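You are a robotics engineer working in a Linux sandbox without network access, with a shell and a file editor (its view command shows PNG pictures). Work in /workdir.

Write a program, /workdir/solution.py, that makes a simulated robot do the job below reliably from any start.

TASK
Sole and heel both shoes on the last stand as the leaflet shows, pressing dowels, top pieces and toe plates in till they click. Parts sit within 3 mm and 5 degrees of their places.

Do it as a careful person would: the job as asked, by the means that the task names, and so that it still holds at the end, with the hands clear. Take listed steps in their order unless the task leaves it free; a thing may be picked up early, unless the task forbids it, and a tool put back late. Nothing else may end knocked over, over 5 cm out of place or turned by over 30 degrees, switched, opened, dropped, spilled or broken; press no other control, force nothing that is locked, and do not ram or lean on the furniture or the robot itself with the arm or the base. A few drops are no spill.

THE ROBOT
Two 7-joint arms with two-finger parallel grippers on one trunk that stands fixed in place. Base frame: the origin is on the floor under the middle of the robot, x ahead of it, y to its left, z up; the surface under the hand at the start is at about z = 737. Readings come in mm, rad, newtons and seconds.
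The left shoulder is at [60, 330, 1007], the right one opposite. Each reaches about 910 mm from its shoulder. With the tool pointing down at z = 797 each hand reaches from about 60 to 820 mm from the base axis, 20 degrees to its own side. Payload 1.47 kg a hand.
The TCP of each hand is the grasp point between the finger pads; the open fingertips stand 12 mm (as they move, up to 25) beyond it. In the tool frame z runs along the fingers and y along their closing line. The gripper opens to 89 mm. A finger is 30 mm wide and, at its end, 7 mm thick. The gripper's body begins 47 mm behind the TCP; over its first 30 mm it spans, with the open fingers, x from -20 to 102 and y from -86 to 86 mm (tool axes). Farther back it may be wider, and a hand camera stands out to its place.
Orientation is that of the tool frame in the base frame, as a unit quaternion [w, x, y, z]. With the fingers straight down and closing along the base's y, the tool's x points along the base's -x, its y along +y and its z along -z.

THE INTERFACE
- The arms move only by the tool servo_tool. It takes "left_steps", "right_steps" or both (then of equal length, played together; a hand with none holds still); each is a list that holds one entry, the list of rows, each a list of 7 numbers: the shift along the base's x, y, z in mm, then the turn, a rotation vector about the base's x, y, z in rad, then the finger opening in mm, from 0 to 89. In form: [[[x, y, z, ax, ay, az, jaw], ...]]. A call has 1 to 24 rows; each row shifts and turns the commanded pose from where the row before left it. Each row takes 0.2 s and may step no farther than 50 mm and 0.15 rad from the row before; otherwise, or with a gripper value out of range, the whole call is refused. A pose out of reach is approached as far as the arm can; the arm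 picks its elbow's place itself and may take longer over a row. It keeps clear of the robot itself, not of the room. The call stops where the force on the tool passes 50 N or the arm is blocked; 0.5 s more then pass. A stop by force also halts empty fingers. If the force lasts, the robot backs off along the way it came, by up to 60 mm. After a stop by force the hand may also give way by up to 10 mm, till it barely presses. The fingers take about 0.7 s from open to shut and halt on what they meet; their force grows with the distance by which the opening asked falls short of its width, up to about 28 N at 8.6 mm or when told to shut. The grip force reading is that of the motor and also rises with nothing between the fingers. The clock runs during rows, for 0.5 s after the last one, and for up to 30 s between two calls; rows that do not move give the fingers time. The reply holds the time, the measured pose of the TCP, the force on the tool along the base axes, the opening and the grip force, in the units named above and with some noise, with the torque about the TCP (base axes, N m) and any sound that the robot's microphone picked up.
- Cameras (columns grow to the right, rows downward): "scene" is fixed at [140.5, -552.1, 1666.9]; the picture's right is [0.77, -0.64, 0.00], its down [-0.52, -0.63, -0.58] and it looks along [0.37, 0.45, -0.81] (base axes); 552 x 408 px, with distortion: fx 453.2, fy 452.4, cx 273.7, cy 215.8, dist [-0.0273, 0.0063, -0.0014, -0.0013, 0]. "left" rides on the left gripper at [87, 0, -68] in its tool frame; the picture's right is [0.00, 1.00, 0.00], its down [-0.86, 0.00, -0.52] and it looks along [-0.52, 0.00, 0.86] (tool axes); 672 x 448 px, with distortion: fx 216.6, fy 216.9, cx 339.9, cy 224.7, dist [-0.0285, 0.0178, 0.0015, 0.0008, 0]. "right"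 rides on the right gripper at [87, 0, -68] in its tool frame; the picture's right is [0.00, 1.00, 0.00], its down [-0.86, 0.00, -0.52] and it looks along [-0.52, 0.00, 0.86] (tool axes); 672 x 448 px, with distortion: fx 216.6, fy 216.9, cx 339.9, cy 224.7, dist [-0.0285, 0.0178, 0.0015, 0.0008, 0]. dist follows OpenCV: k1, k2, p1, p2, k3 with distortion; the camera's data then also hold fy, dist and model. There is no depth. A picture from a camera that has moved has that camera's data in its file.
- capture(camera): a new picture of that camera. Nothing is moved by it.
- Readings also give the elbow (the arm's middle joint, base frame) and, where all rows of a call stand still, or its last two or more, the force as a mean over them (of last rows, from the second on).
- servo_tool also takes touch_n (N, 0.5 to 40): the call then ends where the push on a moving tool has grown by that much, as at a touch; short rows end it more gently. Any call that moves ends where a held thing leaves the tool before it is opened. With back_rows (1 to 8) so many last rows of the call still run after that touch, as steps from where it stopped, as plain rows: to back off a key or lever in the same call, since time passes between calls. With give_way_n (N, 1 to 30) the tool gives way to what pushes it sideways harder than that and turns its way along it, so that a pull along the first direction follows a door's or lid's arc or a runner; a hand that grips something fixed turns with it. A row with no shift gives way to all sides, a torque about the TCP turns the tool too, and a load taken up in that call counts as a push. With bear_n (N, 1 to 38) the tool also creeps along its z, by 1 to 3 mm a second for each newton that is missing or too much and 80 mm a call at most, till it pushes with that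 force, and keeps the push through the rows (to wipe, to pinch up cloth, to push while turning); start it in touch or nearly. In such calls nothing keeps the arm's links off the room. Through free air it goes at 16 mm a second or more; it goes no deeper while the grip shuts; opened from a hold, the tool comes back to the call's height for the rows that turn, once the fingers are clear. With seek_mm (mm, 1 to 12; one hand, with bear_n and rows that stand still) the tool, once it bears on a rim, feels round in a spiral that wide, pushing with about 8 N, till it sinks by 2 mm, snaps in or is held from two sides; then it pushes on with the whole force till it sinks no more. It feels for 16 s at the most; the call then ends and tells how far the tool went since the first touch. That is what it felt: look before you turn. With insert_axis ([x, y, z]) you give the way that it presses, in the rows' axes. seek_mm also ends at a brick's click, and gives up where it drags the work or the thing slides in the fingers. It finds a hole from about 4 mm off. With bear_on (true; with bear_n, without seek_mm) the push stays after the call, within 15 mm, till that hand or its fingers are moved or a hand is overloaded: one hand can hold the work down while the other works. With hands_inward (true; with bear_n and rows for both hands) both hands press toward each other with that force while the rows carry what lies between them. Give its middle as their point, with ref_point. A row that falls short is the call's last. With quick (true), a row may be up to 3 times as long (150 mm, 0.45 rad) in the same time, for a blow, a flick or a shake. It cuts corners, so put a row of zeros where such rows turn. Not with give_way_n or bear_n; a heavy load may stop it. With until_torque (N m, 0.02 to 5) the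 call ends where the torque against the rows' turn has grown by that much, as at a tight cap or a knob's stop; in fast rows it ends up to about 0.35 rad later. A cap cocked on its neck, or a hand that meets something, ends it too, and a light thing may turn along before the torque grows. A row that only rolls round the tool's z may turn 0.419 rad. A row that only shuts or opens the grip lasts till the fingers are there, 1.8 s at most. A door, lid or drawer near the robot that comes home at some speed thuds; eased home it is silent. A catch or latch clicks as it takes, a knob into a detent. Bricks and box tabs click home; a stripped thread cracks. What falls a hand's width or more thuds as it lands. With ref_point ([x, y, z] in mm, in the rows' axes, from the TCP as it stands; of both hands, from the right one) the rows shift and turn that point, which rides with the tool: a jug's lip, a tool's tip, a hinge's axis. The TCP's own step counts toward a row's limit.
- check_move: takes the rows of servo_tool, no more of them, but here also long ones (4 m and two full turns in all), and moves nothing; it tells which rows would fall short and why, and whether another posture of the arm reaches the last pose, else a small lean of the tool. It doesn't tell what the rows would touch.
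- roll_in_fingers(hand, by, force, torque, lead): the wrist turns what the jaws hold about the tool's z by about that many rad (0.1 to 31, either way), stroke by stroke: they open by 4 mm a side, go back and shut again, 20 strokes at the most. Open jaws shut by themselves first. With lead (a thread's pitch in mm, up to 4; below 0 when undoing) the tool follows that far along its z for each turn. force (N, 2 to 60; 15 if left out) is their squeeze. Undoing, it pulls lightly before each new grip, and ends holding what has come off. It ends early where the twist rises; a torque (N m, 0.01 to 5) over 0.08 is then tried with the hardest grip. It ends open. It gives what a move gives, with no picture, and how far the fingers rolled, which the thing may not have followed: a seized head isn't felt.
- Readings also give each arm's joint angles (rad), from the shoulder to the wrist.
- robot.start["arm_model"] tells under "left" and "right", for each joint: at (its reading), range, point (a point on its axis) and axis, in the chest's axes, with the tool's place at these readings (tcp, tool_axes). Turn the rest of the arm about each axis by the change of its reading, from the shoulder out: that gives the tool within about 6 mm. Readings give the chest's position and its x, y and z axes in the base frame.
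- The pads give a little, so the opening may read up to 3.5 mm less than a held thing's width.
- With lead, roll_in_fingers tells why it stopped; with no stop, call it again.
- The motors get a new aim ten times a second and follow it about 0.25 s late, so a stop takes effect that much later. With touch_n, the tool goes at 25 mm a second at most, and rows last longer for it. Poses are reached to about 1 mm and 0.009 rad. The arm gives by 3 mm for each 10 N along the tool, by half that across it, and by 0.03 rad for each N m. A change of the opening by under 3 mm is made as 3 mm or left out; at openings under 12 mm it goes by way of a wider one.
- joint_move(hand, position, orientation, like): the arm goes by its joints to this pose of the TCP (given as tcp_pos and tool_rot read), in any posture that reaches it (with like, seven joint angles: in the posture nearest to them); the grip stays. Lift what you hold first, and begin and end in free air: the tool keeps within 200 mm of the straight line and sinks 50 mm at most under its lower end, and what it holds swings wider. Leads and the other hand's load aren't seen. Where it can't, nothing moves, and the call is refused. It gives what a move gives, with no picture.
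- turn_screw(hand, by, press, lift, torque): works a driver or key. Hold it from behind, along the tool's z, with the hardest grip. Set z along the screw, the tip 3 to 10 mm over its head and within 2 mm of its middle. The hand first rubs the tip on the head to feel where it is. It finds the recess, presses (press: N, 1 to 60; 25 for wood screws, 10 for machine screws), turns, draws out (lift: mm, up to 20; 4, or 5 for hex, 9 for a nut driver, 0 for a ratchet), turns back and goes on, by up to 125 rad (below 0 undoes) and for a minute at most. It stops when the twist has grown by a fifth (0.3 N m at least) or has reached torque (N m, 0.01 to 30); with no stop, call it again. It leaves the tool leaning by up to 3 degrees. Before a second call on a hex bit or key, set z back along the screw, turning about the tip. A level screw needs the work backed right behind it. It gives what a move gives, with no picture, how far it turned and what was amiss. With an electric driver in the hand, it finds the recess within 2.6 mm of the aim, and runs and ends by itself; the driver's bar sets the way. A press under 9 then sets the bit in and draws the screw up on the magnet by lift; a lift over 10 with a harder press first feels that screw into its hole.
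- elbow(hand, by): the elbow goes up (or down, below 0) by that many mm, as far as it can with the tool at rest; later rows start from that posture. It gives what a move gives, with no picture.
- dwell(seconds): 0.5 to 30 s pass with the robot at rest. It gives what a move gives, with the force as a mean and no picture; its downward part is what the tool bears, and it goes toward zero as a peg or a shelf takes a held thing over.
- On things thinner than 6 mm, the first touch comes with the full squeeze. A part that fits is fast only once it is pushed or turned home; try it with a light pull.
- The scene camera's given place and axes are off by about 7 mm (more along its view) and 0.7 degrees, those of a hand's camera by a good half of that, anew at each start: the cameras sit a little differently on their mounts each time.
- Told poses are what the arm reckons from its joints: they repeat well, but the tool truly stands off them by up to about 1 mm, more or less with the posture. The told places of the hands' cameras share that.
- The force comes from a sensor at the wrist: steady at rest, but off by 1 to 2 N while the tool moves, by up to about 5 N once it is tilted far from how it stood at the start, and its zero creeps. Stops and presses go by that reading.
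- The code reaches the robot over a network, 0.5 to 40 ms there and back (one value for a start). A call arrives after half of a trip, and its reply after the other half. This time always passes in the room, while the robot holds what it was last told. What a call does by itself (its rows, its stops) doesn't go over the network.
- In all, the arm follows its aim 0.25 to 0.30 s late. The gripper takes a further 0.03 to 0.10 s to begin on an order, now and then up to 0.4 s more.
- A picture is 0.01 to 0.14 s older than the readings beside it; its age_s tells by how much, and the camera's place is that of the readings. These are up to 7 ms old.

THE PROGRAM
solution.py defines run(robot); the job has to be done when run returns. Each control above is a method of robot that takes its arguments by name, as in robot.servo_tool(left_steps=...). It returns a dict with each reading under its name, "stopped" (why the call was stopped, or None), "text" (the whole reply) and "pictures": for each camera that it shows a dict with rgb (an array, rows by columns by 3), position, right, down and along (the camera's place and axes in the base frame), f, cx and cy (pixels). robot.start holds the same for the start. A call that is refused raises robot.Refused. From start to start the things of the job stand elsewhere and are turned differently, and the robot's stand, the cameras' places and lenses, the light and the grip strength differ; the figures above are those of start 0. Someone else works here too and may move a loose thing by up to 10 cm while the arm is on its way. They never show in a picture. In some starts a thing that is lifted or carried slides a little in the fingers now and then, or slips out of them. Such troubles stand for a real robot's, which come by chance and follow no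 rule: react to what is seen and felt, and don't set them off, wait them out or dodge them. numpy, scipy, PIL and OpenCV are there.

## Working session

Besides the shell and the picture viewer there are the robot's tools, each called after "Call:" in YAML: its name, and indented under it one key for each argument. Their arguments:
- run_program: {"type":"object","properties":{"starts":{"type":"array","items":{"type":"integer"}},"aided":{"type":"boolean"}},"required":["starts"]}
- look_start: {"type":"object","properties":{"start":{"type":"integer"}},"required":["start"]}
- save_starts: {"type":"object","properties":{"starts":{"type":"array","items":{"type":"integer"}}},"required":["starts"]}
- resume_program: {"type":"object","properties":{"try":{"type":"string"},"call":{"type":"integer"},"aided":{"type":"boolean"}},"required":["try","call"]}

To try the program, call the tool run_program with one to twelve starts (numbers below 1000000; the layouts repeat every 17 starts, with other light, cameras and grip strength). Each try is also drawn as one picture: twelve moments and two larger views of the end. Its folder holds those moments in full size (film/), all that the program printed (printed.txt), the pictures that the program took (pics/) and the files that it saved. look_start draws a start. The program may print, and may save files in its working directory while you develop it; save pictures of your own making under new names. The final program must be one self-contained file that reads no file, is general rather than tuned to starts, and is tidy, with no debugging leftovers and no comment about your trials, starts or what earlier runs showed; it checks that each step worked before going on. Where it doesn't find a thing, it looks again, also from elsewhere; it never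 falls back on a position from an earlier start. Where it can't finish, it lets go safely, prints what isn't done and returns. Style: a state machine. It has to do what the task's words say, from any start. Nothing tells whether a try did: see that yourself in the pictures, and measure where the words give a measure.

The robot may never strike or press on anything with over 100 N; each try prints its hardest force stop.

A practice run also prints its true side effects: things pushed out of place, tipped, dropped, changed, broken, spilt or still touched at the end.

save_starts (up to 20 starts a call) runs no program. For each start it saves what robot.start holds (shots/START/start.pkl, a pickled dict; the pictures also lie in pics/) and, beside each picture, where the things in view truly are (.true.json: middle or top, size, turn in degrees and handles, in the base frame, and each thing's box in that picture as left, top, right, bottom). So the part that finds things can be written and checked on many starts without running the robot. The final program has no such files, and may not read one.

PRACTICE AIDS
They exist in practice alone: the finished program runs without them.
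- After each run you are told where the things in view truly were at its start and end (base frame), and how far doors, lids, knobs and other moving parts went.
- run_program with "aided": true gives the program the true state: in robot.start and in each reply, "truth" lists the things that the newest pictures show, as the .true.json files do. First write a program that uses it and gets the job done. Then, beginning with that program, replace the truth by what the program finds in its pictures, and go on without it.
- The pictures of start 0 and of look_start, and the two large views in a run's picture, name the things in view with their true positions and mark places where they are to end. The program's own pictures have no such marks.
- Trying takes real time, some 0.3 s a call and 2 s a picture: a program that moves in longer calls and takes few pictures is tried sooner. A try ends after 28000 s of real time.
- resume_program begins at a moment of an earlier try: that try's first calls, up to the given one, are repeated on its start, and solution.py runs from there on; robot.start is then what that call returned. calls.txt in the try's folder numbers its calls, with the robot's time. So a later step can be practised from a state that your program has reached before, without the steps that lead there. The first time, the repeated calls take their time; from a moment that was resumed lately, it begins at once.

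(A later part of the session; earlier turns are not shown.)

Call:
run_program:
  starts: [51,52,53,54,55,56,57,58,59,60,61,62]

```text
start 51: the program ran to its end; ended at 1091 s after 564 calls; force stops 1, the hardest at 59 N; side effects: none; picture: runs/051_start51/film.png
truly, at the start (base frame, mm): steel shank middle [380.0, -387.0, 757.0], turned -3.0 degrees; cork filler middle [451.0, -328.0, 758.0], turned -3.0 degrees; leather sole middle [459.0, -141.0, 766.0], turned -3.0 degrees; dark heel lift middle [352.0, -235.0, 759.0], turned -3.0 degrees; pale heel lift middle [552.0, -246.0, 759.0], turned -3.0 degrees; dark heel lift middle [452.0, -241.0, 759.0], turned -3.0 degrees; steel shank middle [492.0, 453.0, 757.0], turned -5.0 degrees; cork filler middle [554.0, 384.0, 758.0], turned -5.0 degrees; leather sole middle [708.0, 156.0, 758.0], turned 176.0 degrees; dark heel lift middle [442.0, 307.0, 759.0], turned -5.0 degrees; pale heel lift middle [641.0, 288.0, 759.0], turned -5.0 degrees; dark heel lift middle [542.0, 298.0, 759.0], turned -5.0 degrees; heel dowel middle [472.0, -390.0, 767.0], turned -3.0 degrees; heel dowel middle [517.0, -393.0, 767.0], turned -3.0 degrees; rubber top piece middle [347.0, -323.0, 760.0], turned -3.0 degrees; toe plate middle [605.0, -420.0, 743.0], turned -34.0 degrees
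truly, at the end (base frame, mm): leather sole middle [495.0, -26.0, 872.0], turned -4.0 degrees; dark heel lift middle [407.0, -20.0, 882.0], turned -4.0 degrees; pale heel lift middle [408.0, -20.0, 876.0], turned -4.0 degrees; dark heel lift middle [407.0, -20.0, 870.0], turned -4.0 degrees; leather sole middle [503.0, 94.0, 872.0], turned -4.0 degrees; rubber top piece middle [407.0, -20.0, 889.0], turned -3.0 degrees; toe plate middle [612.0, 90.0, 878.0], turned -5.0 degrees; toe plate middle [603.0, -38.0, 878.0], turned -4.0 degrees; wax tin middle [322.0, -570.0, 751.0], turned -94.0 degrees; cream jar middle [356.0, -653.0, 762.0], turned -94.0 degrees; parts board middle [453.0, -249.0, 754.0], turned -93.0 degrees; parts board middle [544.0, 306.0, 754.0], turned -95.0 degrees; dauber middle [302.0, -704.0, 777.0], turned -94.0 degrees; orange flannel middle [523.0, -672.0, 753.0], its own corners [[552.0, -685.0, 739.0], [516.0, -771.0, 739.0], [575.0, -753.0, 743.0], [445.0, -640.0, 739.0]], 31% lying open; edge dye bottle middle [338.0, -762.0, 775.0], turned -94.0 degrees

start 52: the program ran to its end; ended at 1198 s after 594 calls; force stops 1, the hardest at 51 N; side effects: none; picture: runs/051_start52/film.png
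truly, at the start (base frame, mm): steel shank middle [345.0, -327.0, 768.0], turned 2.0 degrees; cork filler middle [410.0, -261.0, 768.0], turned 2.0 degrees; leather sole middle [402.0, -75.0, 776.0], turned 2.0 degrees; dark heel lift middle [304.0, -178.0, 769.0], turned 2.0 degrees; pale heel lift middle [504.0, -172.0, 769.0], turned 2.0 degrees; dark heel lift middle [404.0, -175.0, 769.0], turned 2.0 degrees; steel shank middle [390.0, 509.0, 768.0], turned 4.0 degrees; cork filler middle [461.0, 451.0, 768.0], turned 4.0 degrees; leather sole middle [668.0, 162.0, 754.0], turned 52.0 degrees; dark heel lift middle [364.0, 357.0, 769.0], turned 4.0 degrees; pale heel lift middle [563.0, 371.0, 769.0], turned 4.0 degrees; dark heel lift middle [464.0, 364.0, 769.0], turned 4.0 degrees; heel dowel middle [437.0, -322.0, 777.0], turned 2.0 degrees; heel dowel middle [482.0, -320.0, 777.0], turned 2.0 degrees; rubber top piece middle [307.0, -266.0, 771.0], turned 2.0 degrees; toe plate middle [361.0, -417.0, 756.0], turned -152.0 degrees
truly, at the end (base frame, mm): leather sole middle [422.0, 27.0, 882.0], turned 3.0 degrees; dark heel lift middle [328.0, 142.0, 892.0], turned 3.0 degrees; pale heel lift middle [334.0, 22.0, 886.0], turned 3.0 degrees; dark heel lift middle [334.0, 22.0, 880.0], turned 3.0 degrees; leather sole middle [416.0, 146.0, 882.0], turned 3.0 degrees; dark heel lift middle [334.0, 22.0, 892.0], turned 3.0 degrees; pale heel lift middle [328.0, 142.0, 886.0], turned 3.0 degrees; dark heel lift middle [328.0, 142.0, 880.0], turned 3.0 degrees; rubber top piece middle [334.0, 22.0, 900.0], turned 3.0 degrees; toe plate middle [530.0, 28.0, 888.0], turned 2.0 degrees; rubber top piece middle [328.0, 142.0, 900.0], turned 3.0 degrees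; toe plate middle [524.0, 156.0, 888.0], turned 1.0 degrees; wax tin middle [315.0, -534.0, 762.0], turned -87.0 degrees; parts board middle [464.0, 372.0, 765.0], turned -86.0 degrees; cream jar middle [359.0, -612.0, 772.0], turned -87.0 degrees; dauber middle [312.0, -670.0, 787.0], turned -87.0 degrees

start 53: the program ran to its end; ended at 1085 s after 562 calls; force stops 1, the hardest at 55 N; side effects: none; picture: runs/051_start53/film.png
truly, at the start (base frame, mm): steel shank middle [447.0, -523.0, 762.0], turned 8.0 degrees; cork filler middle [505.0, -451.0, 762.0], turned 8.0 degrees; leather sole middle [477.0, -266.0, 771.0], turned 8.0 degrees; dark heel lift middle [390.0, -379.0, 764.0], turned 8.0 degrees; pale heel lift middle [588.0, -351.0, 764.0], turned 8.0 degrees; dark heel lift middle [489.0, -365.0, 764.0], turned 8.0 degrees; steel shank middle [416.0, 408.0, 762.0], turned 10.0 degrees; cork filler middle [493.0, 358.0, 762.0], turned 10.0 degrees; leather sole middle [524.0, 174.0, 771.0], turned 10.0 degrees; dark heel lift middle [406.0, 254.0, 764.0], turned 10.0 degrees; pale heel lift middle [603.0, 289.0, 764.0], turned 10.0 degrees; dark heel lift middle [505.0, 272.0, 764.0], turned 10.0 degrees; heel dowel middle [538.0, -508.0, 772.0], turned 8.0 degrees; heel dowel middle [583.0, -502.0, 772.0], turned 8.0 degrees; rubber top piece middle [403.0, -466.0, 765.0], turned 8.0 degrees; toe plate middle [633.0, -524.0, 748.0], turned -65.0 degrees
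truly, at the end (base frame, mm): leather sole middle [502.0, -104.0, 877.0], turned 2.0 degrees; dark heel lift middle [414.0, -106.0, 887.0], turned 2.0 degrees; pale heel lift middle [414.0, -106.0, 881.0], turned 2.0 degrees; dark heel lift middle [414.0, -106.0, 875.0], turned 2.0 degrees; leather sole middle [498.0, 16.0, 877.0], turned 2.0 degrees; dark heel lift middle [410.0, 14.0, 887.0], turned 2.0 degrees; pale heel lift middle [410.0, 14.0, 881.0], turned 2.0 degrees; dark heel lift middle [410.0, 13.0, 875.0], turned 2.0 degrees; rubber top piece middle [413.0, -106.0, 894.0], turned 2.0 degrees; toe plate middle [610.0, -105.0, 883.0], turned 2.0 degrees; rubber top piece middle [410.0, 14.0, 894.0], turned 2.0 degrees; toe plate middle [606.0, 23.0, 883.0], turned 1.0 degrees; parts board middle [492.0, -373.0, 759.0], turned -82.0 degrees; parts board middle [505.0, 280.0, 759.0], turned -80.0 degrees; wax tin middle [382.0, -662.0, 756.0], turned -88.0 degrees; cream jar middle [424.0, -741.0, 767.0], turned -88.0 degrees

start 54: the program ran to its end; ended at 1069 s after 556 calls; force stops 1, the hardest at 62 N; side effects: none; picture: runs/051_start54/film.png
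truly, at the start (base frame, mm): steel shank middle [497.0, -411.0, 755.0], turned 8.0 degrees; cork filler middle [555.0, -340.0, 755.0], turned 8.0 degrees; leather sole middle [527.0, -155.0, 763.0], turned 8.0 degrees; dark heel lift middle [441.0, -268.0, 756.0], turned 8.0 degrees; pale heel lift middle [639.0, -240.0, 756.0], turned 8.0 degrees; dark heel lift middle [540.0, -254.0, 756.0], turned 8.0 degrees; steel shank middle [419.0, 462.0, 755.0], turned 20.0 degrees; cork filler middle [504.0, 426.0, 755.0], turned 20.0 degrees; leather sole middle [567.0, 250.0, 763.0], turned 20.0 degrees; dark heel lift middle [437.0, 309.0, 756.0], turned 20.0 degrees; pale heel lift middle [625.0, 378.0, 756.0], turned 20.0 degrees; dark heel lift middle [531.0, 343.0, 756.0], turned 20.0 degrees; heel dowel middle [589.0, -397.0, 764.0], turned 8.0 degrees; heel dowel middle [633.0, -390.0, 764.0], turned 8.0 degrees; rubber top piece middle [453.0, -355.0, 758.0], turned 8.0 degrees; toe plate middle [444.0, -495.0, 743.0], turned 111.0 degrees
truly, at the end (base frame, mm): leather sole middle [511.0, -34.0, 869.0], turned 7.0 degrees; pale heel lift middle [423.0, -45.0, 873.0], turned 7.0 degrees; dark heel lift middle [423.0, -45.0, 867.0], turned 7.0 degrees; leather sole middle [497.0, 84.0, 869.0], turned 6.0 degrees; dark heel lift middle [410.0, 75.0, 879.0], turned 6.0 degrees; pale heel lift middle [409.0, 74.0, 873.0], turned 6.0 degrees; dark heel lift middle [409.0, 75.0, 867.0], turned 6.0 degrees; toe plate middle [619.0, -26.0, 876.0], turned 6.0 degrees; rubber top piece middle [409.0, 74.0, 887.0], turned 5.0 degrees; toe plate middle [604.0, 101.0, 876.0], turned 7.0 degrees; wax tin middle [441.0, -602.0, 749.0], turned -83.0 degrees; parts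 board middle [529.0, 351.0, 752.0], turned -70.0 degrees; cream jar middle [490.0, -677.0, 759.0], turned -83.0 degrees; parts board middle [542.0, -262.0, 752.0], turned -82.0 degrees; dauber middle [447.0, -737.0, 774.0], turned -83.0 degrees; edge dye bottle middle [493.0, -787.0, 773.0], turned -83.0 degrees

start 55: the program ran to its end; ended at 1129 s after 567 calls; force stops 1, the hardest at 57 N; side effects: none; picture: runs/051_start55/film.png
truly, at the start (base frame, mm): steel shank middle [409.0, -442.0, 765.0], turned -7.0 degrees; cork filler middle [484.0, -387.0, 765.0], turned -7.0 degrees; leather sole middle [503.0, -201.0, 773.0], turned -7.0 degrees; dark heel lift middle [391.0, -289.0, 766.0], turned -7.0 degrees; pale heel lift middle [590.0, -312.0, 766.0], turned -7.0 degrees; dark heel lift middle [490.0, -301.0, 766.0], turned -7.0 degrees; steel shank middle [511.0, 400.0, 765.0], turned -18.0 degrees; cork filler middle [556.0, 320.0, 765.0], turned -18.0 degrees; leather sole middle [497.0, 142.0, 773.0], turned -18.0 degrees; dark heel lift middle [431.0, 268.0, 766.0], turned -18.0 degrees; pale heel lift middle [621.0, 208.0, 766.0], turned -18.0 degrees; dark heel lift middle [526.0, 238.0, 766.0], turned -18.0 degrees; heel dowel middle [501.0, -451.0, 774.0], turned -7.0 degrees; heel dowel middle [546.0, -456.0, 774.0], turned -7.0 degrees; rubber top piece middle [381.0, -376.0, 767.0], turned -7.0 degrees; toe plate middle [423.0, -528.0, 753.0], turned -116.0 degrees
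truly, at the end (base frame, mm): leather sole middle [506.0, -85.0, 879.0], turned 2.0 degrees; dark heel lift middle [418.0, -87.0, 889.0], turned 2.0 degrees; pale heel lift middle [418.0, -87.0, 883.0], turned 2.0 degrees; dark heel lift middle [418.0, -88.0, 877.0], turned 2.0 degrees; leather sole middle [503.0, 34.0, 879.0], turned 2.0 degrees; rubber top piece middle [418.0, -88.0, 897.0], turned 2.0 degrees; toe plate middle [611.0, 42.0, 885.0], turned 2.0 degrees; toe plate middle [614.0, -86.0, 885.0], turned 1.0 degrees; parts board middle [491.0, -309.0, 762.0], turned -97.0 degrees; wax tin middle [386.0, -644.0, 759.0], turned -88.0 degrees; parts board middle [530.0, 245.0, 762.0], turned -108.0 degrees; cream jar middle [428.0, -723.0, 769.0], turned -88.0 degrees; dauber middle [380.0, -779.0, 784.0], turned -88.0 degrees

start 56: the program ran to its end; ended at 1530 s after 583 calls; force stops 1, the hardest at 61 N; side effects: none; picture: runs/051_start56/film.png
truly, at the start (base frame, mm): steel shank middle [484.0, -445.0, 761.0], turned 5.0 degrees; cork filler middle [545.0, -377.0, 761.0], turned 5.0 degrees; leather sole middle [527.0, -190.0, 770.0], turned 5.0 degrees; dark heel lift middle [435.0, -299.0, 763.0], turned 5.0 degrees; pale heel lift middle [634.0, -281.0, 763.0], turned 5.0 degrees; dark heel lift middle [534.0, -290.0, 763.0], turned 5.0 degrees; steel shank middle [564.0, 448.0, 761.0], turned -10.0 degrees; cork filler middle [619.0, 374.0, 761.0], turned -10.0 degrees; leather sole middle [749.0, 155.0, 762.0], turned -179.0 degrees; dark heel lift middle [502.0, 307.0, 763.0], turned -10.0 degrees; pale heel lift middle [699.0, 271.0, 763.0], turned -10.0 degrees; dark heel lift middle [600.0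, 289.0, 763.0], turned -10.0 degrees; heel dowel middle [576.0, -435.0, 771.0], turned 5.0 degrees; heel dowel middle [621.0, -431.0, 771.0], turned 5.0 degrees; rubber top piece middle [442.0, -387.0, 764.0], turned 5.0 degrees; toe plate middle [543.0, -504.0, 750.0], turned 148.0 degrees
truly, at the end (base frame, mm): steel shank middle [541.0, -79.0, 871.0], turned 0.0 degrees; cork filler middle [617.0, -79.0, 878.0], turned 0.0 degrees; leather sole middle [527.0, -190.0, 770.0], turned 5.0 degrees; dark heel lift middle [435.0, -299.0, 763.0], turned 5.0 degrees; pale heel lift middle [634.0, -281.0, 763.0], turned 5.0 degrees; dark heel lift middle [534.0, -290.0, 763.0], turned 5.0 degrees; steel shank middle [541.0, 41.0, 871.0], turned 0.0 degrees; cork filler middle [617.0, 40.0, 878.0], turned 0.0 degrees; leather sole middle [749.0, 155.0, 762.0], turned -179.0 degrees; dark heel lift middle [502.0, 307.0, 763.0], turned -10.0 degrees; pale heel lift middle [699.0, 271.0, 763.0], turned -10.0 degrees; dark heel lift middle [600.0, 289.0, 763.0], turned -10.0 degrees; heel dowel middle [485.0, -79.0, 872.0], turned 13.0 degrees; rubber top piece middle [442.0, -387.0, 764.0], turned 5.0 degrees; toe plate middle [543.0, -504.0, 750.0], turned 148.0 degrees; heel dowel middle [480.0, -45.0, 758.0], turned 144.0 degrees

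start 57: the program ran to its end; ended at 1075 s after 551 calls; force stops 0; side effects: none; picture: runs/051_start57/film.png
truly, at the start (base frame, mm): steel shank middle [598.0, -314.0, 765.0], turned 1.0 degrees; cork filler middle [664.0, -249.0, 766.0], turned 1.0 degrees; leather sole middle [657.0, -62.0, 774.0], turned 1.0 degrees; dark heel lift middle [558.0, -165.0, 767.0], turned 1.0 degrees; pale heel lift middle [758.0, -160.0, 767.0], turned 1.0 degrees; dark heel lift middle [658.0, -162.0, 767.0], turned 1.0 degrees; steel shank middle [531.0, 532.0, 765.0], turned 9.0 degrees; cork filler middle [608.0, 481.0, 766.0], turned 9.0 degrees; leather sole middle [636.0, 296.0, 774.0], turned 9.0 degrees; dark heel lift middle [520.0, 379.0, 767.0], turned 9.0 degrees; pale heel lift middle [717.0, 411.0, 767.0], turned 9.0 degrees; dark heel lift middle [619.0, 395.0, 767.0], turned 9.0 degrees; heel dowel middle [690.0, -310.0, 775.0], turned 1.0 degrees; heel dowel middle [735.0, -309.0, 775.0], turned 1.0 degrees; rubber top piece middle [560.0, -253.0, 768.0], turned 1.0 degrees; toe plate middle [818.0, 100.0, 754.0], turned 81.0 degrees
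truly, at the end (base frame, mm): leather sole middle [652.0, 56.0, 880.0], turned 6.0 degrees; dark heel lift middle [564.0, 47.0, 890.0], turned 6.0 degrees; pale heel lift middle [564.0, 47.0, 884.0], turned 6.0 degrees; dark heel lift middle [552.0, 167.0, 890.0], turned 5.0 degrees; leather sole middle [640.0, 175.0, 880.0], turned 6.0 degrees; dark heel lift middle [564.0, 48.0, 878.0], turned 6.0 degrees; pale heel lift middle [553.0, 167.0, 884.0], turned 5.0 degrees; dark heel lift middle [553.0, 167.0, 878.0], turned 6.0 degrees; rubber top piece middle [564.0, 47.0, 897.0], turned 6.0 degrees; toe plate middle [748.0, 189.0, 886.0], turned 6.0 degrees; rubber top piece middle [552.0, 167.0, 897.0], turned 4.0 degrees; toe plate middle [760.0, 62.0, 886.0], turned 6.0 degrees; wax tin middle [569.0, -510.0, 759.0], turned -85.0 degrees; parts board middle [619.0, 403.0, 762.0], turned -81.0 degrees; dauber middle [572.0, -645.0, 785.0], turned -85.0 degrees; cream jar middle [617.0, -586.0, 770.0], turned -85.0 degrees

start 58: the program ran to its end; ended at 1055 s after 544 calls; force stops 0; side effects: none; picture: runs/051_start58/film.png
truly, at the start (base frame, mm): steel shank middle [382.0, -426.0, 755.0], turned 0.0 degrees; cork filler middle [449.0, -363.0, 755.0], turned 0.0 degrees; leather sole middle [446.0, -176.0, 763.0], turned 0.0 degrees; dark heel lift middle [346.0, -276.0, 756.0], turned 0.0 degrees; pale heel lift middle [546.0, -275.0, 756.0], turned 0.0 degrees; dark heel lift middle [446.0, -276.0, 756.0], turned 0.0 degrees; steel shank middle [454.0, 428.0, 755.0], turned -4.0 degrees; cork filler middle [517.0, 361.0, 755.0], turned -4.0 degrees; leather sole middle [502.0, 174.0, 763.0], turned -4.0 degrees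; dark heel lift middle [408.0, 281.0, 756.0], turned -4.0 degrees; pale heel lift middle [607.0, 268.0, 756.0], turned -4.0 degrees; dark heel lift middle [508.0, 274.0, 756.0], turned -4.0 degrees; heel dowel middle [475.0, -424.0, 764.0], turned 0.0 degrees; heel dowel middle [520.0, -423.0, 764.0], turned 0.0 degrees; rubber top piece middle [346.0, -364.0, 758.0], turned 0.0 degrees; toe plate middle [608.0, -221.0, 743.0], turned 23.0 degrees
truly, at the end (base frame, mm): leather sole middle [461.0, -46.0, 869.0], turned 3.0 degrees; dark heel lift middle [367.0, 69.0, 879.0], turned 3.0 degrees; pale heel lift middle [373.0, -51.0, 873.0], turned 3.0 degrees; dark heel lift middle [373.0, -50.0, 867.0], turned 3.0 degrees; leather sole middle [455.0, 73.0, 869.0], turned 3.0 degrees; dark heel lift middle [373.0, -50.0, 879.0], turned 3.0 degrees; pale heel lift middle [367.0, 69.0, 873.0], turned 3.0 degrees; dark heel lift middle [367.0, 69.0, 867.0], turned 3.0 degrees; rubber top piece middle [373.0, -51.0, 887.0], turned 3.0 degrees; toe plate middle [569.0, -46.0, 875.0], turned 3.0 degrees; rubber top piece middle [367.0, 69.0, 887.0], turned 2.0 degrees; toe plate middle [563.0, 82.0, 875.0], turned 2.0 degrees; wax tin middle [352.0, -608.0, 749.0], turned -87.0 degrees; parts board middle [447.0, -284.0, 752.0], turned -90.0 degrees; parts board middle [509.0, 282.0, 752.0], turned -94.0 degrees; cream jar middle [396.0, -686.0, 759.0], turned -87.0 degrees

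start 59: the program ran to its end; ended at 1136 s after 564 calls; force stops 1, the hardest at 53 N; side effects: none; picture: runs/051_start59/film.png
truly, at the start (base frame, mm): steel shank middle [563.0, -386.0, 751.0], turned -2.0 degrees; cork filler middle [633.0, -326.0, 751.0], turned -2.0 degrees; leather sole middle [637.0, -138.0, 759.0], turned -2.0 degrees; dark heel lift middle [533.0, -235.0, 752.0], turned -2.0 degrees; pale heel lift middle [732.0, -242.0, 752.0], turned -2.0 degrees; dark heel lift middle [632.0, -239.0, 752.0], turned -2.0 degrees; steel shank middle [473.0, 486.0, 751.0], turned 15.0 degrees; cork filler middle [555.0, 443.0, 751.0], turned 15.0 degrees; leather sole middle [792.0, 203.0, 736.0], turned 77.0 degrees; dark heel lift middle [478.0, 332.0, 752.0], turned 15.0 degrees; pale heel lift middle [671.0, 384.0, 752.0], turned 15.0 degrees; dark heel lift middle [574.0, 358.0, 752.0], turned 15.0 degrees; heel dowel middle [656.0, -387.0, 760.0], turned -2.0 degrees; heel dowel middle [701.0, -389.0, 760.0], turned -2.0 degrees; rubber top piece middle [529.0, -323.0, 753.0], turned -2.0 degrees; toe plate middle [769.0, -348.0, 748.0], turned -140.0 degrees
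truly, at the end (base frame, mm): leather sole middle [613.0, 19.0, 865.0], turned 5.0 degrees; dark heel lift middle [525.0, 10.0, 875.0], turned 6.0 degrees; pale heel lift middle [525.0, 11.0, 869.0], turned 6.0 degrees; dark heel lift middle [525.0, 10.0, 863.0], turned 6.0 degrees; leather sole middle [601.0, 138.0, 865.0], turned 5.0 degrees; dark heel lift middle [514.0, 129.0, 863.0], turned 5.0 degrees; pale heel lift middle [514.0, 129.0, 869.0], turned 5.0 degrees; dark heel lift middle [514.0, 129.0, 875.0], turned 3.0 degrees; rubber top piece middle [525.0, 10.0, 883.0], turned 6.0 degrees; toe plate middle [709.0, 152.0, 871.0], turned 4.0 degrees; rubber top piece middle [514.0, 130.0, 883.0], turned 2.0 degrees; toe plate middle [721.0, 25.0, 871.0], turned 5.0 degrees; wax tin middle [531.0, -547.0, 744.0], turned -85.0 degrees; parts board middle [573.0, 366.0, 747.0], turned -75.0 degrees; cream jar middle [579.0, -623.0, 755.0], turned -85.0 degrees; dauber middle [534.0, -682.0, 770.0], turned -85.0 degrees

start 60: the program ran to its end; ended at 1120 s after 587 calls; force stops 1, the hardest at 50 N; side effects: none; picture: runs/051_start60/film.png
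truly, at the start (base frame, mm): steel shank middle [457.0, -362.0, 758.0], turned -7.0 degrees; cork filler middle [532.0, -308.0, 758.0], turned -7.0 degrees; leather sole middle [553.0, -122.0, 766.0], turned -7.0 degrees; dark heel lift middle [440.0, -209.0, 759.0], turned -7.0 degrees; pale heel lift middle [638.0, -234.0, 759.0], turned -7.0 degrees; dark heel lift middle [539.0, -221.0, 759.0], turned -7.0 degrees; steel shank middle [675.0, 456.0, 758.0], turned -23.0 degrees; cork filler middle [712.0, 372.0, 758.0], turned -23.0 degrees; leather sole middle [637.0, 201.0, 766.0], turned -23.0 degrees; dark heel lift middle [583.0, 332.0, 759.0], turned -23.0 degrees; pale heel lift middle [767.0, 254.0, 759.0], turned -23.0 degrees; dark heel lift middle [675.0, 293.0, 759.0], turned -23.0 degrees; heel dowel middle [549.0, -372.0, 767.0], turned -7.0 degrees; heel dowel middle [594.0, -377.0, 767.0], turned -7.0 degrees; rubber top piece middle [429.0, -296.0, 760.0], turned -7.0 degrees; toe plate middle [546.0, -466.0, 746.0], turned -5.0 degrees
truly, at the end (base frame, mm): leather sole middle [570.0, -17.0, 872.0], turned -5.0 degrees; dark heel lift middle [483.0, -10.0, 882.0], turned -5.0 degrees; pale heel lift middle [483.0, -10.0, 876.0], turned -5.0 degrees; dark heel lift middle [483.0, -10.0, 870.0], turned -5.0 degrees; leather sole middle [580.0, 102.0, 872.0], turned -5.0 degrees; dark heel lift middle [492.0, 109.0, 882.0], turned -5.0 degrees; pale heel lift middle [492.0, 109.0, 876.0], turned -5.0 degrees; dark heel lift middle [492.0, 110.0, 870.0], turned -5.0 degrees; rubber top piece middle [483.0, -10.0, 890.0], turned -5.0 degrees; toe plate middle [678.0, -29.0, 878.0], turned -5.0 degrees; rubber top piece middle [492.0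, 110.0, 890.0], turned -5.0 degrees; toe plate middle [689.0, 98.0, 878.0], turned -6.0 degrees; wax tin middle [391.0, -559.0, 751.0], turned -95.0 degrees; cream jar middle [425.0, -642.0, 762.0], turned -95.0 degrees; dauber middle [370.0, -693.0, 777.0], turned -95.0 degrees; parts board middle [539.0, -230.0, 754.0], turned -97.0 degrees

start 61: the program ran to its end; ended at 1415 s after 666 calls; force stops 2, the hardest at 52 N; side effects: none; picture: runs/051_start61/film.png
truly, at the start (base frame, mm): steel shank middle [585.0, -346.0, 767.0], turned 6.0 degrees; cork filler middle [646.0, -276.0, 768.0], turned 6.0 degrees; leather sole middle [625.0, -90.0, 776.0], turned 6.0 degrees; dark heel lift middle [534.0, -200.0, 769.0], turned 6.0 degrees; pale heel lift middle [733.0, -180.0, 769.0], turned 6.0 degrees; dark heel lift middle [634.0, -190.0, 769.0], turned 6.0 degrees; steel shank middle [531.0, 525.0, 767.0], turned 14.0 degrees; cork filler middle [612.0, 480.0, 768.0], turned 14.0 degrees; leather sole middle [656.0, 298.0, 776.0], turned 14.0 degrees; dark heel lift middle [533.0, 371.0, 769.0], turned 14.0 degrees; pale heel lift middle [727.0, 420.0, 769.0], turned 14.0 degrees; dark heel lift middle [630.0, 395.0, 769.0], turned 14.0 degrees; heel dowel middle [677.0, -335.0, 777.0], turned 6.0 degrees; heel dowel middle [722.0, -330.0, 777.0], turned 6.0 degrees; rubber top piece middle [543.0, -288.0, 770.0], turned 6.0 degrees; toe plate middle [633.0, -398.0, 756.0], turned -17.0 degrees
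truly, at the end (base frame, mm): leather sole middle [634.0, 29.0, 882.0], turned 5.0 degrees; dark heel lift middle [547.0, 21.0, 892.0], turned 4.0 degrees; pale heel lift middle [546.0, 21.0, 886.0], turned 4.0 degrees; dark heel lift middle [546.0, 21.0, 880.0], turned 5.0 degrees; leather sole middle [624.0, 149.0, 882.0], turned 5.0 degrees; dark heel lift middle [536.0, 141.0, 880.0], turned 5.0 degrees; pale heel lift middle [536.0, 141.0, 886.0], turned 5.0 degrees; dark heel lift middle [536.0, 141.0, 892.0], turned 5.0 degrees; rubber top piece middle [546.0, 21.0, 899.0], turned 5.0 degrees; toe plate middle [731.0, 161.0, 888.0], turned 3.0 degrees; rubber top piece middle [536.0, 141.0, 899.0], turned 5.0 degrees; toe plate middle [742.0, 34.0, 888.0], turned 4.0 degrees; wax tin middle [546.0, -536.0, 761.0], turned -85.0 degrees; parts board middle [629.0, 403.0, 764.0], turned -76.0 degrees; dauber middle [547.0, -671.0, 787.0], turned -85.0 degrees; parts board middle [636.0, -198.0, 764.0], turned -84.0 degrees

start 62: the program ran to its end; ended at 1976 s after 860 calls; force stops 0; side effects: none; picture: runs/051_start62/film.png
truly, at the start (base frame, mm): steel shank middle [347.0, -461.0, 758.0], turned -2.0 degrees; cork filler middle [416.0, -400.0, 758.0], turned -2.0 degrees; leather sole middle [419.0, -213.0, 766.0], turned -2.0 degrees; dark heel lift middle [315.0, -310.0, 759.0], turned -2.0 degrees; pale heel lift middle [515.0, -316.0, 759.0], turned -2.0 degrees; dark heel lift middle [415.0, -313.0, 759.0], turned -2.0 degrees; steel shank middle [537.0, 383.0, 758.0], turned -11.0 degrees; cork filler middle [591.0, 309.0, 758.0], turned -11.0 degrees; leather sole middle [553.0, 126.0, 766.0], turned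 -11.0 degrees; dark heel lift middle [473.0, 243.0, 759.0], turned -11.0 degrees; pale heel lift middle [669.0, 205.0, 759.0], turned -11.0 degrees; dark heel lift middle [571.0, 224.0, 759.0], turned -11.0 degrees; heel dowel middle [439.0, -462.0, 767.0], turned -2.0 degrees; heel dowel middle [484.0, -463.0, 767.0], turned -2.0 degrees; rubber top piece middle [312.0, -398.0, 760.0], turned -2.0 degrees; toe plate middle [580.0, -249.0, 746.0], turned 140.0 degrees
truly, at the end (base frame, mm): leather sole middle [439.0, -93.0, 872.0], turned -3.0 degrees; dark heel lift middle [358.0, 31.0, 882.0], turned -3.0 degrees; pale heel lift middle [352.0, -88.0, 876.0], turned -4.0 degrees; dark heel lift middle [352.0, -88.0, 870.0], turned -3.0 degrees; leather sole middle [446.0, 27.0, 872.0], turned -3.0 degrees; dark heel lift middle [352.0, -88.0, 882.0], turned -4.0 degrees; pale heel lift middle [359.0, 32.0, 876.0], turned -3.0 degrees; dark heel lift middle [358.0, 32.0, 870.0], turned -3.0 degrees; rubber top piece middle [351.0, -88.0, 890.0], turned -4.0 degrees; toe plate middle [605.0, -307.0, 746.0], turned 161.0 degrees; rubber top piece middle [358.0, 32.0, 890.0], turned -3.0 degrees; toe plate middle [495.0, -93.0, 892.0], turned -147.0 degrees; parts board middle [416.0, -321.0, 754.0], turned -92.0 degrees; wax tin middle [272.0, -639.0, 751.0], turned -93.0 degrees; cream jar middle [307.0, -722.0, 762.0], turned -93.0 degrees; leaflet middle [712.0, -384.0, 871.0], turned -95.0 degrees
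```

```bash
cd /workdir && ls && ./ds.py 051 200 | head -120
```

```text
ap.py
ba.py
build.py
bx.py
c1.py
cp.py
crop.py
cs.py
cz.py
dbg.py
dr.py
ds.py
dv.py
dw.py
e1.py
e2.py
e3.py
e4.py
e5.py
e6.py
e7.py
ed.py
ex1.py
ex2.py
ex3.py
fk.py
geo.py
gl.sh
h1.py
h2.py
h3.pkl
h3.py
h4.py
lg.py
lib0.py
m0.py
m1.py
m1b.py
m2.py
m3.py
mc.out
mc.py
mont.py
o1.txt
o2.txt
off.py
parts.pkl
pics
runs
shoe11.pkl
shoe6.pkl
shots
show.py
sm.py
solution.py
src
src_v1
src_v2
src_v3
src_v4
src_v5
src_v6
src_v7
src_v8
src_v9
stands.pkl
start0
t1.py
t10.py
t11.py
t12.py
t13.py
t14.py
t15.py
t16.py
t17.py
t18.py
t19.py
t2.py
t20.py
t21.py
t22.py
t23.py
t3.py
t30.py
t31.py
t32.py
t33.py
t34.py
t35.py
t36.py
t37.py
t38.py
t39.py
t4.py
t40.py
t41.py
t42.py
t43.py
t44.py
t45.py
t46.py
t47.py
t48.py
t49.py
t5.py
t50.py
t51.py
t52.py
t53.py
t54.py
t55.py
t56.py
t57.py
t58.py
t59.py
t6.py
t60.py
t61.py
t62.py
t63.py
t64.py
t65.py
t66.py
t67.py
t68.py
t7.py
t70.py
t71.py
t72.py
t8.py
t9.py
tr.py
v
x1.py
x10.py
x11.py
x2.py
x3.py
x4.py
x5.py
x6.py
x7.py
x8.py
x9.py
z.py
# 051_start51
# 051_start52
# 051_start53
# 051_start54
# 051_start55
# 051_start56
  7 dowel L #218 !nothome S !notthere S !nothome S !NOWAY S !NOWAY S !NOWAY S !NOWAY S !NOWAY S18 !NOWAY S2 !NOWAY S !NOWAY S15 !NOWAY S2 !NOWAY S S
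# 051_start57
# 051_start58
# 051_start59
# 051_start60
# 051_start61
# 051_start62
  18 toe plate R #498 !SLIP S !SLIP S20 via-sli S3 via-set !notthere S via-set !lies via-set !notthere S via-set !lies via-set S via-set !lies via-set S via-set S via-set !lies via-set S via-set
{}
```

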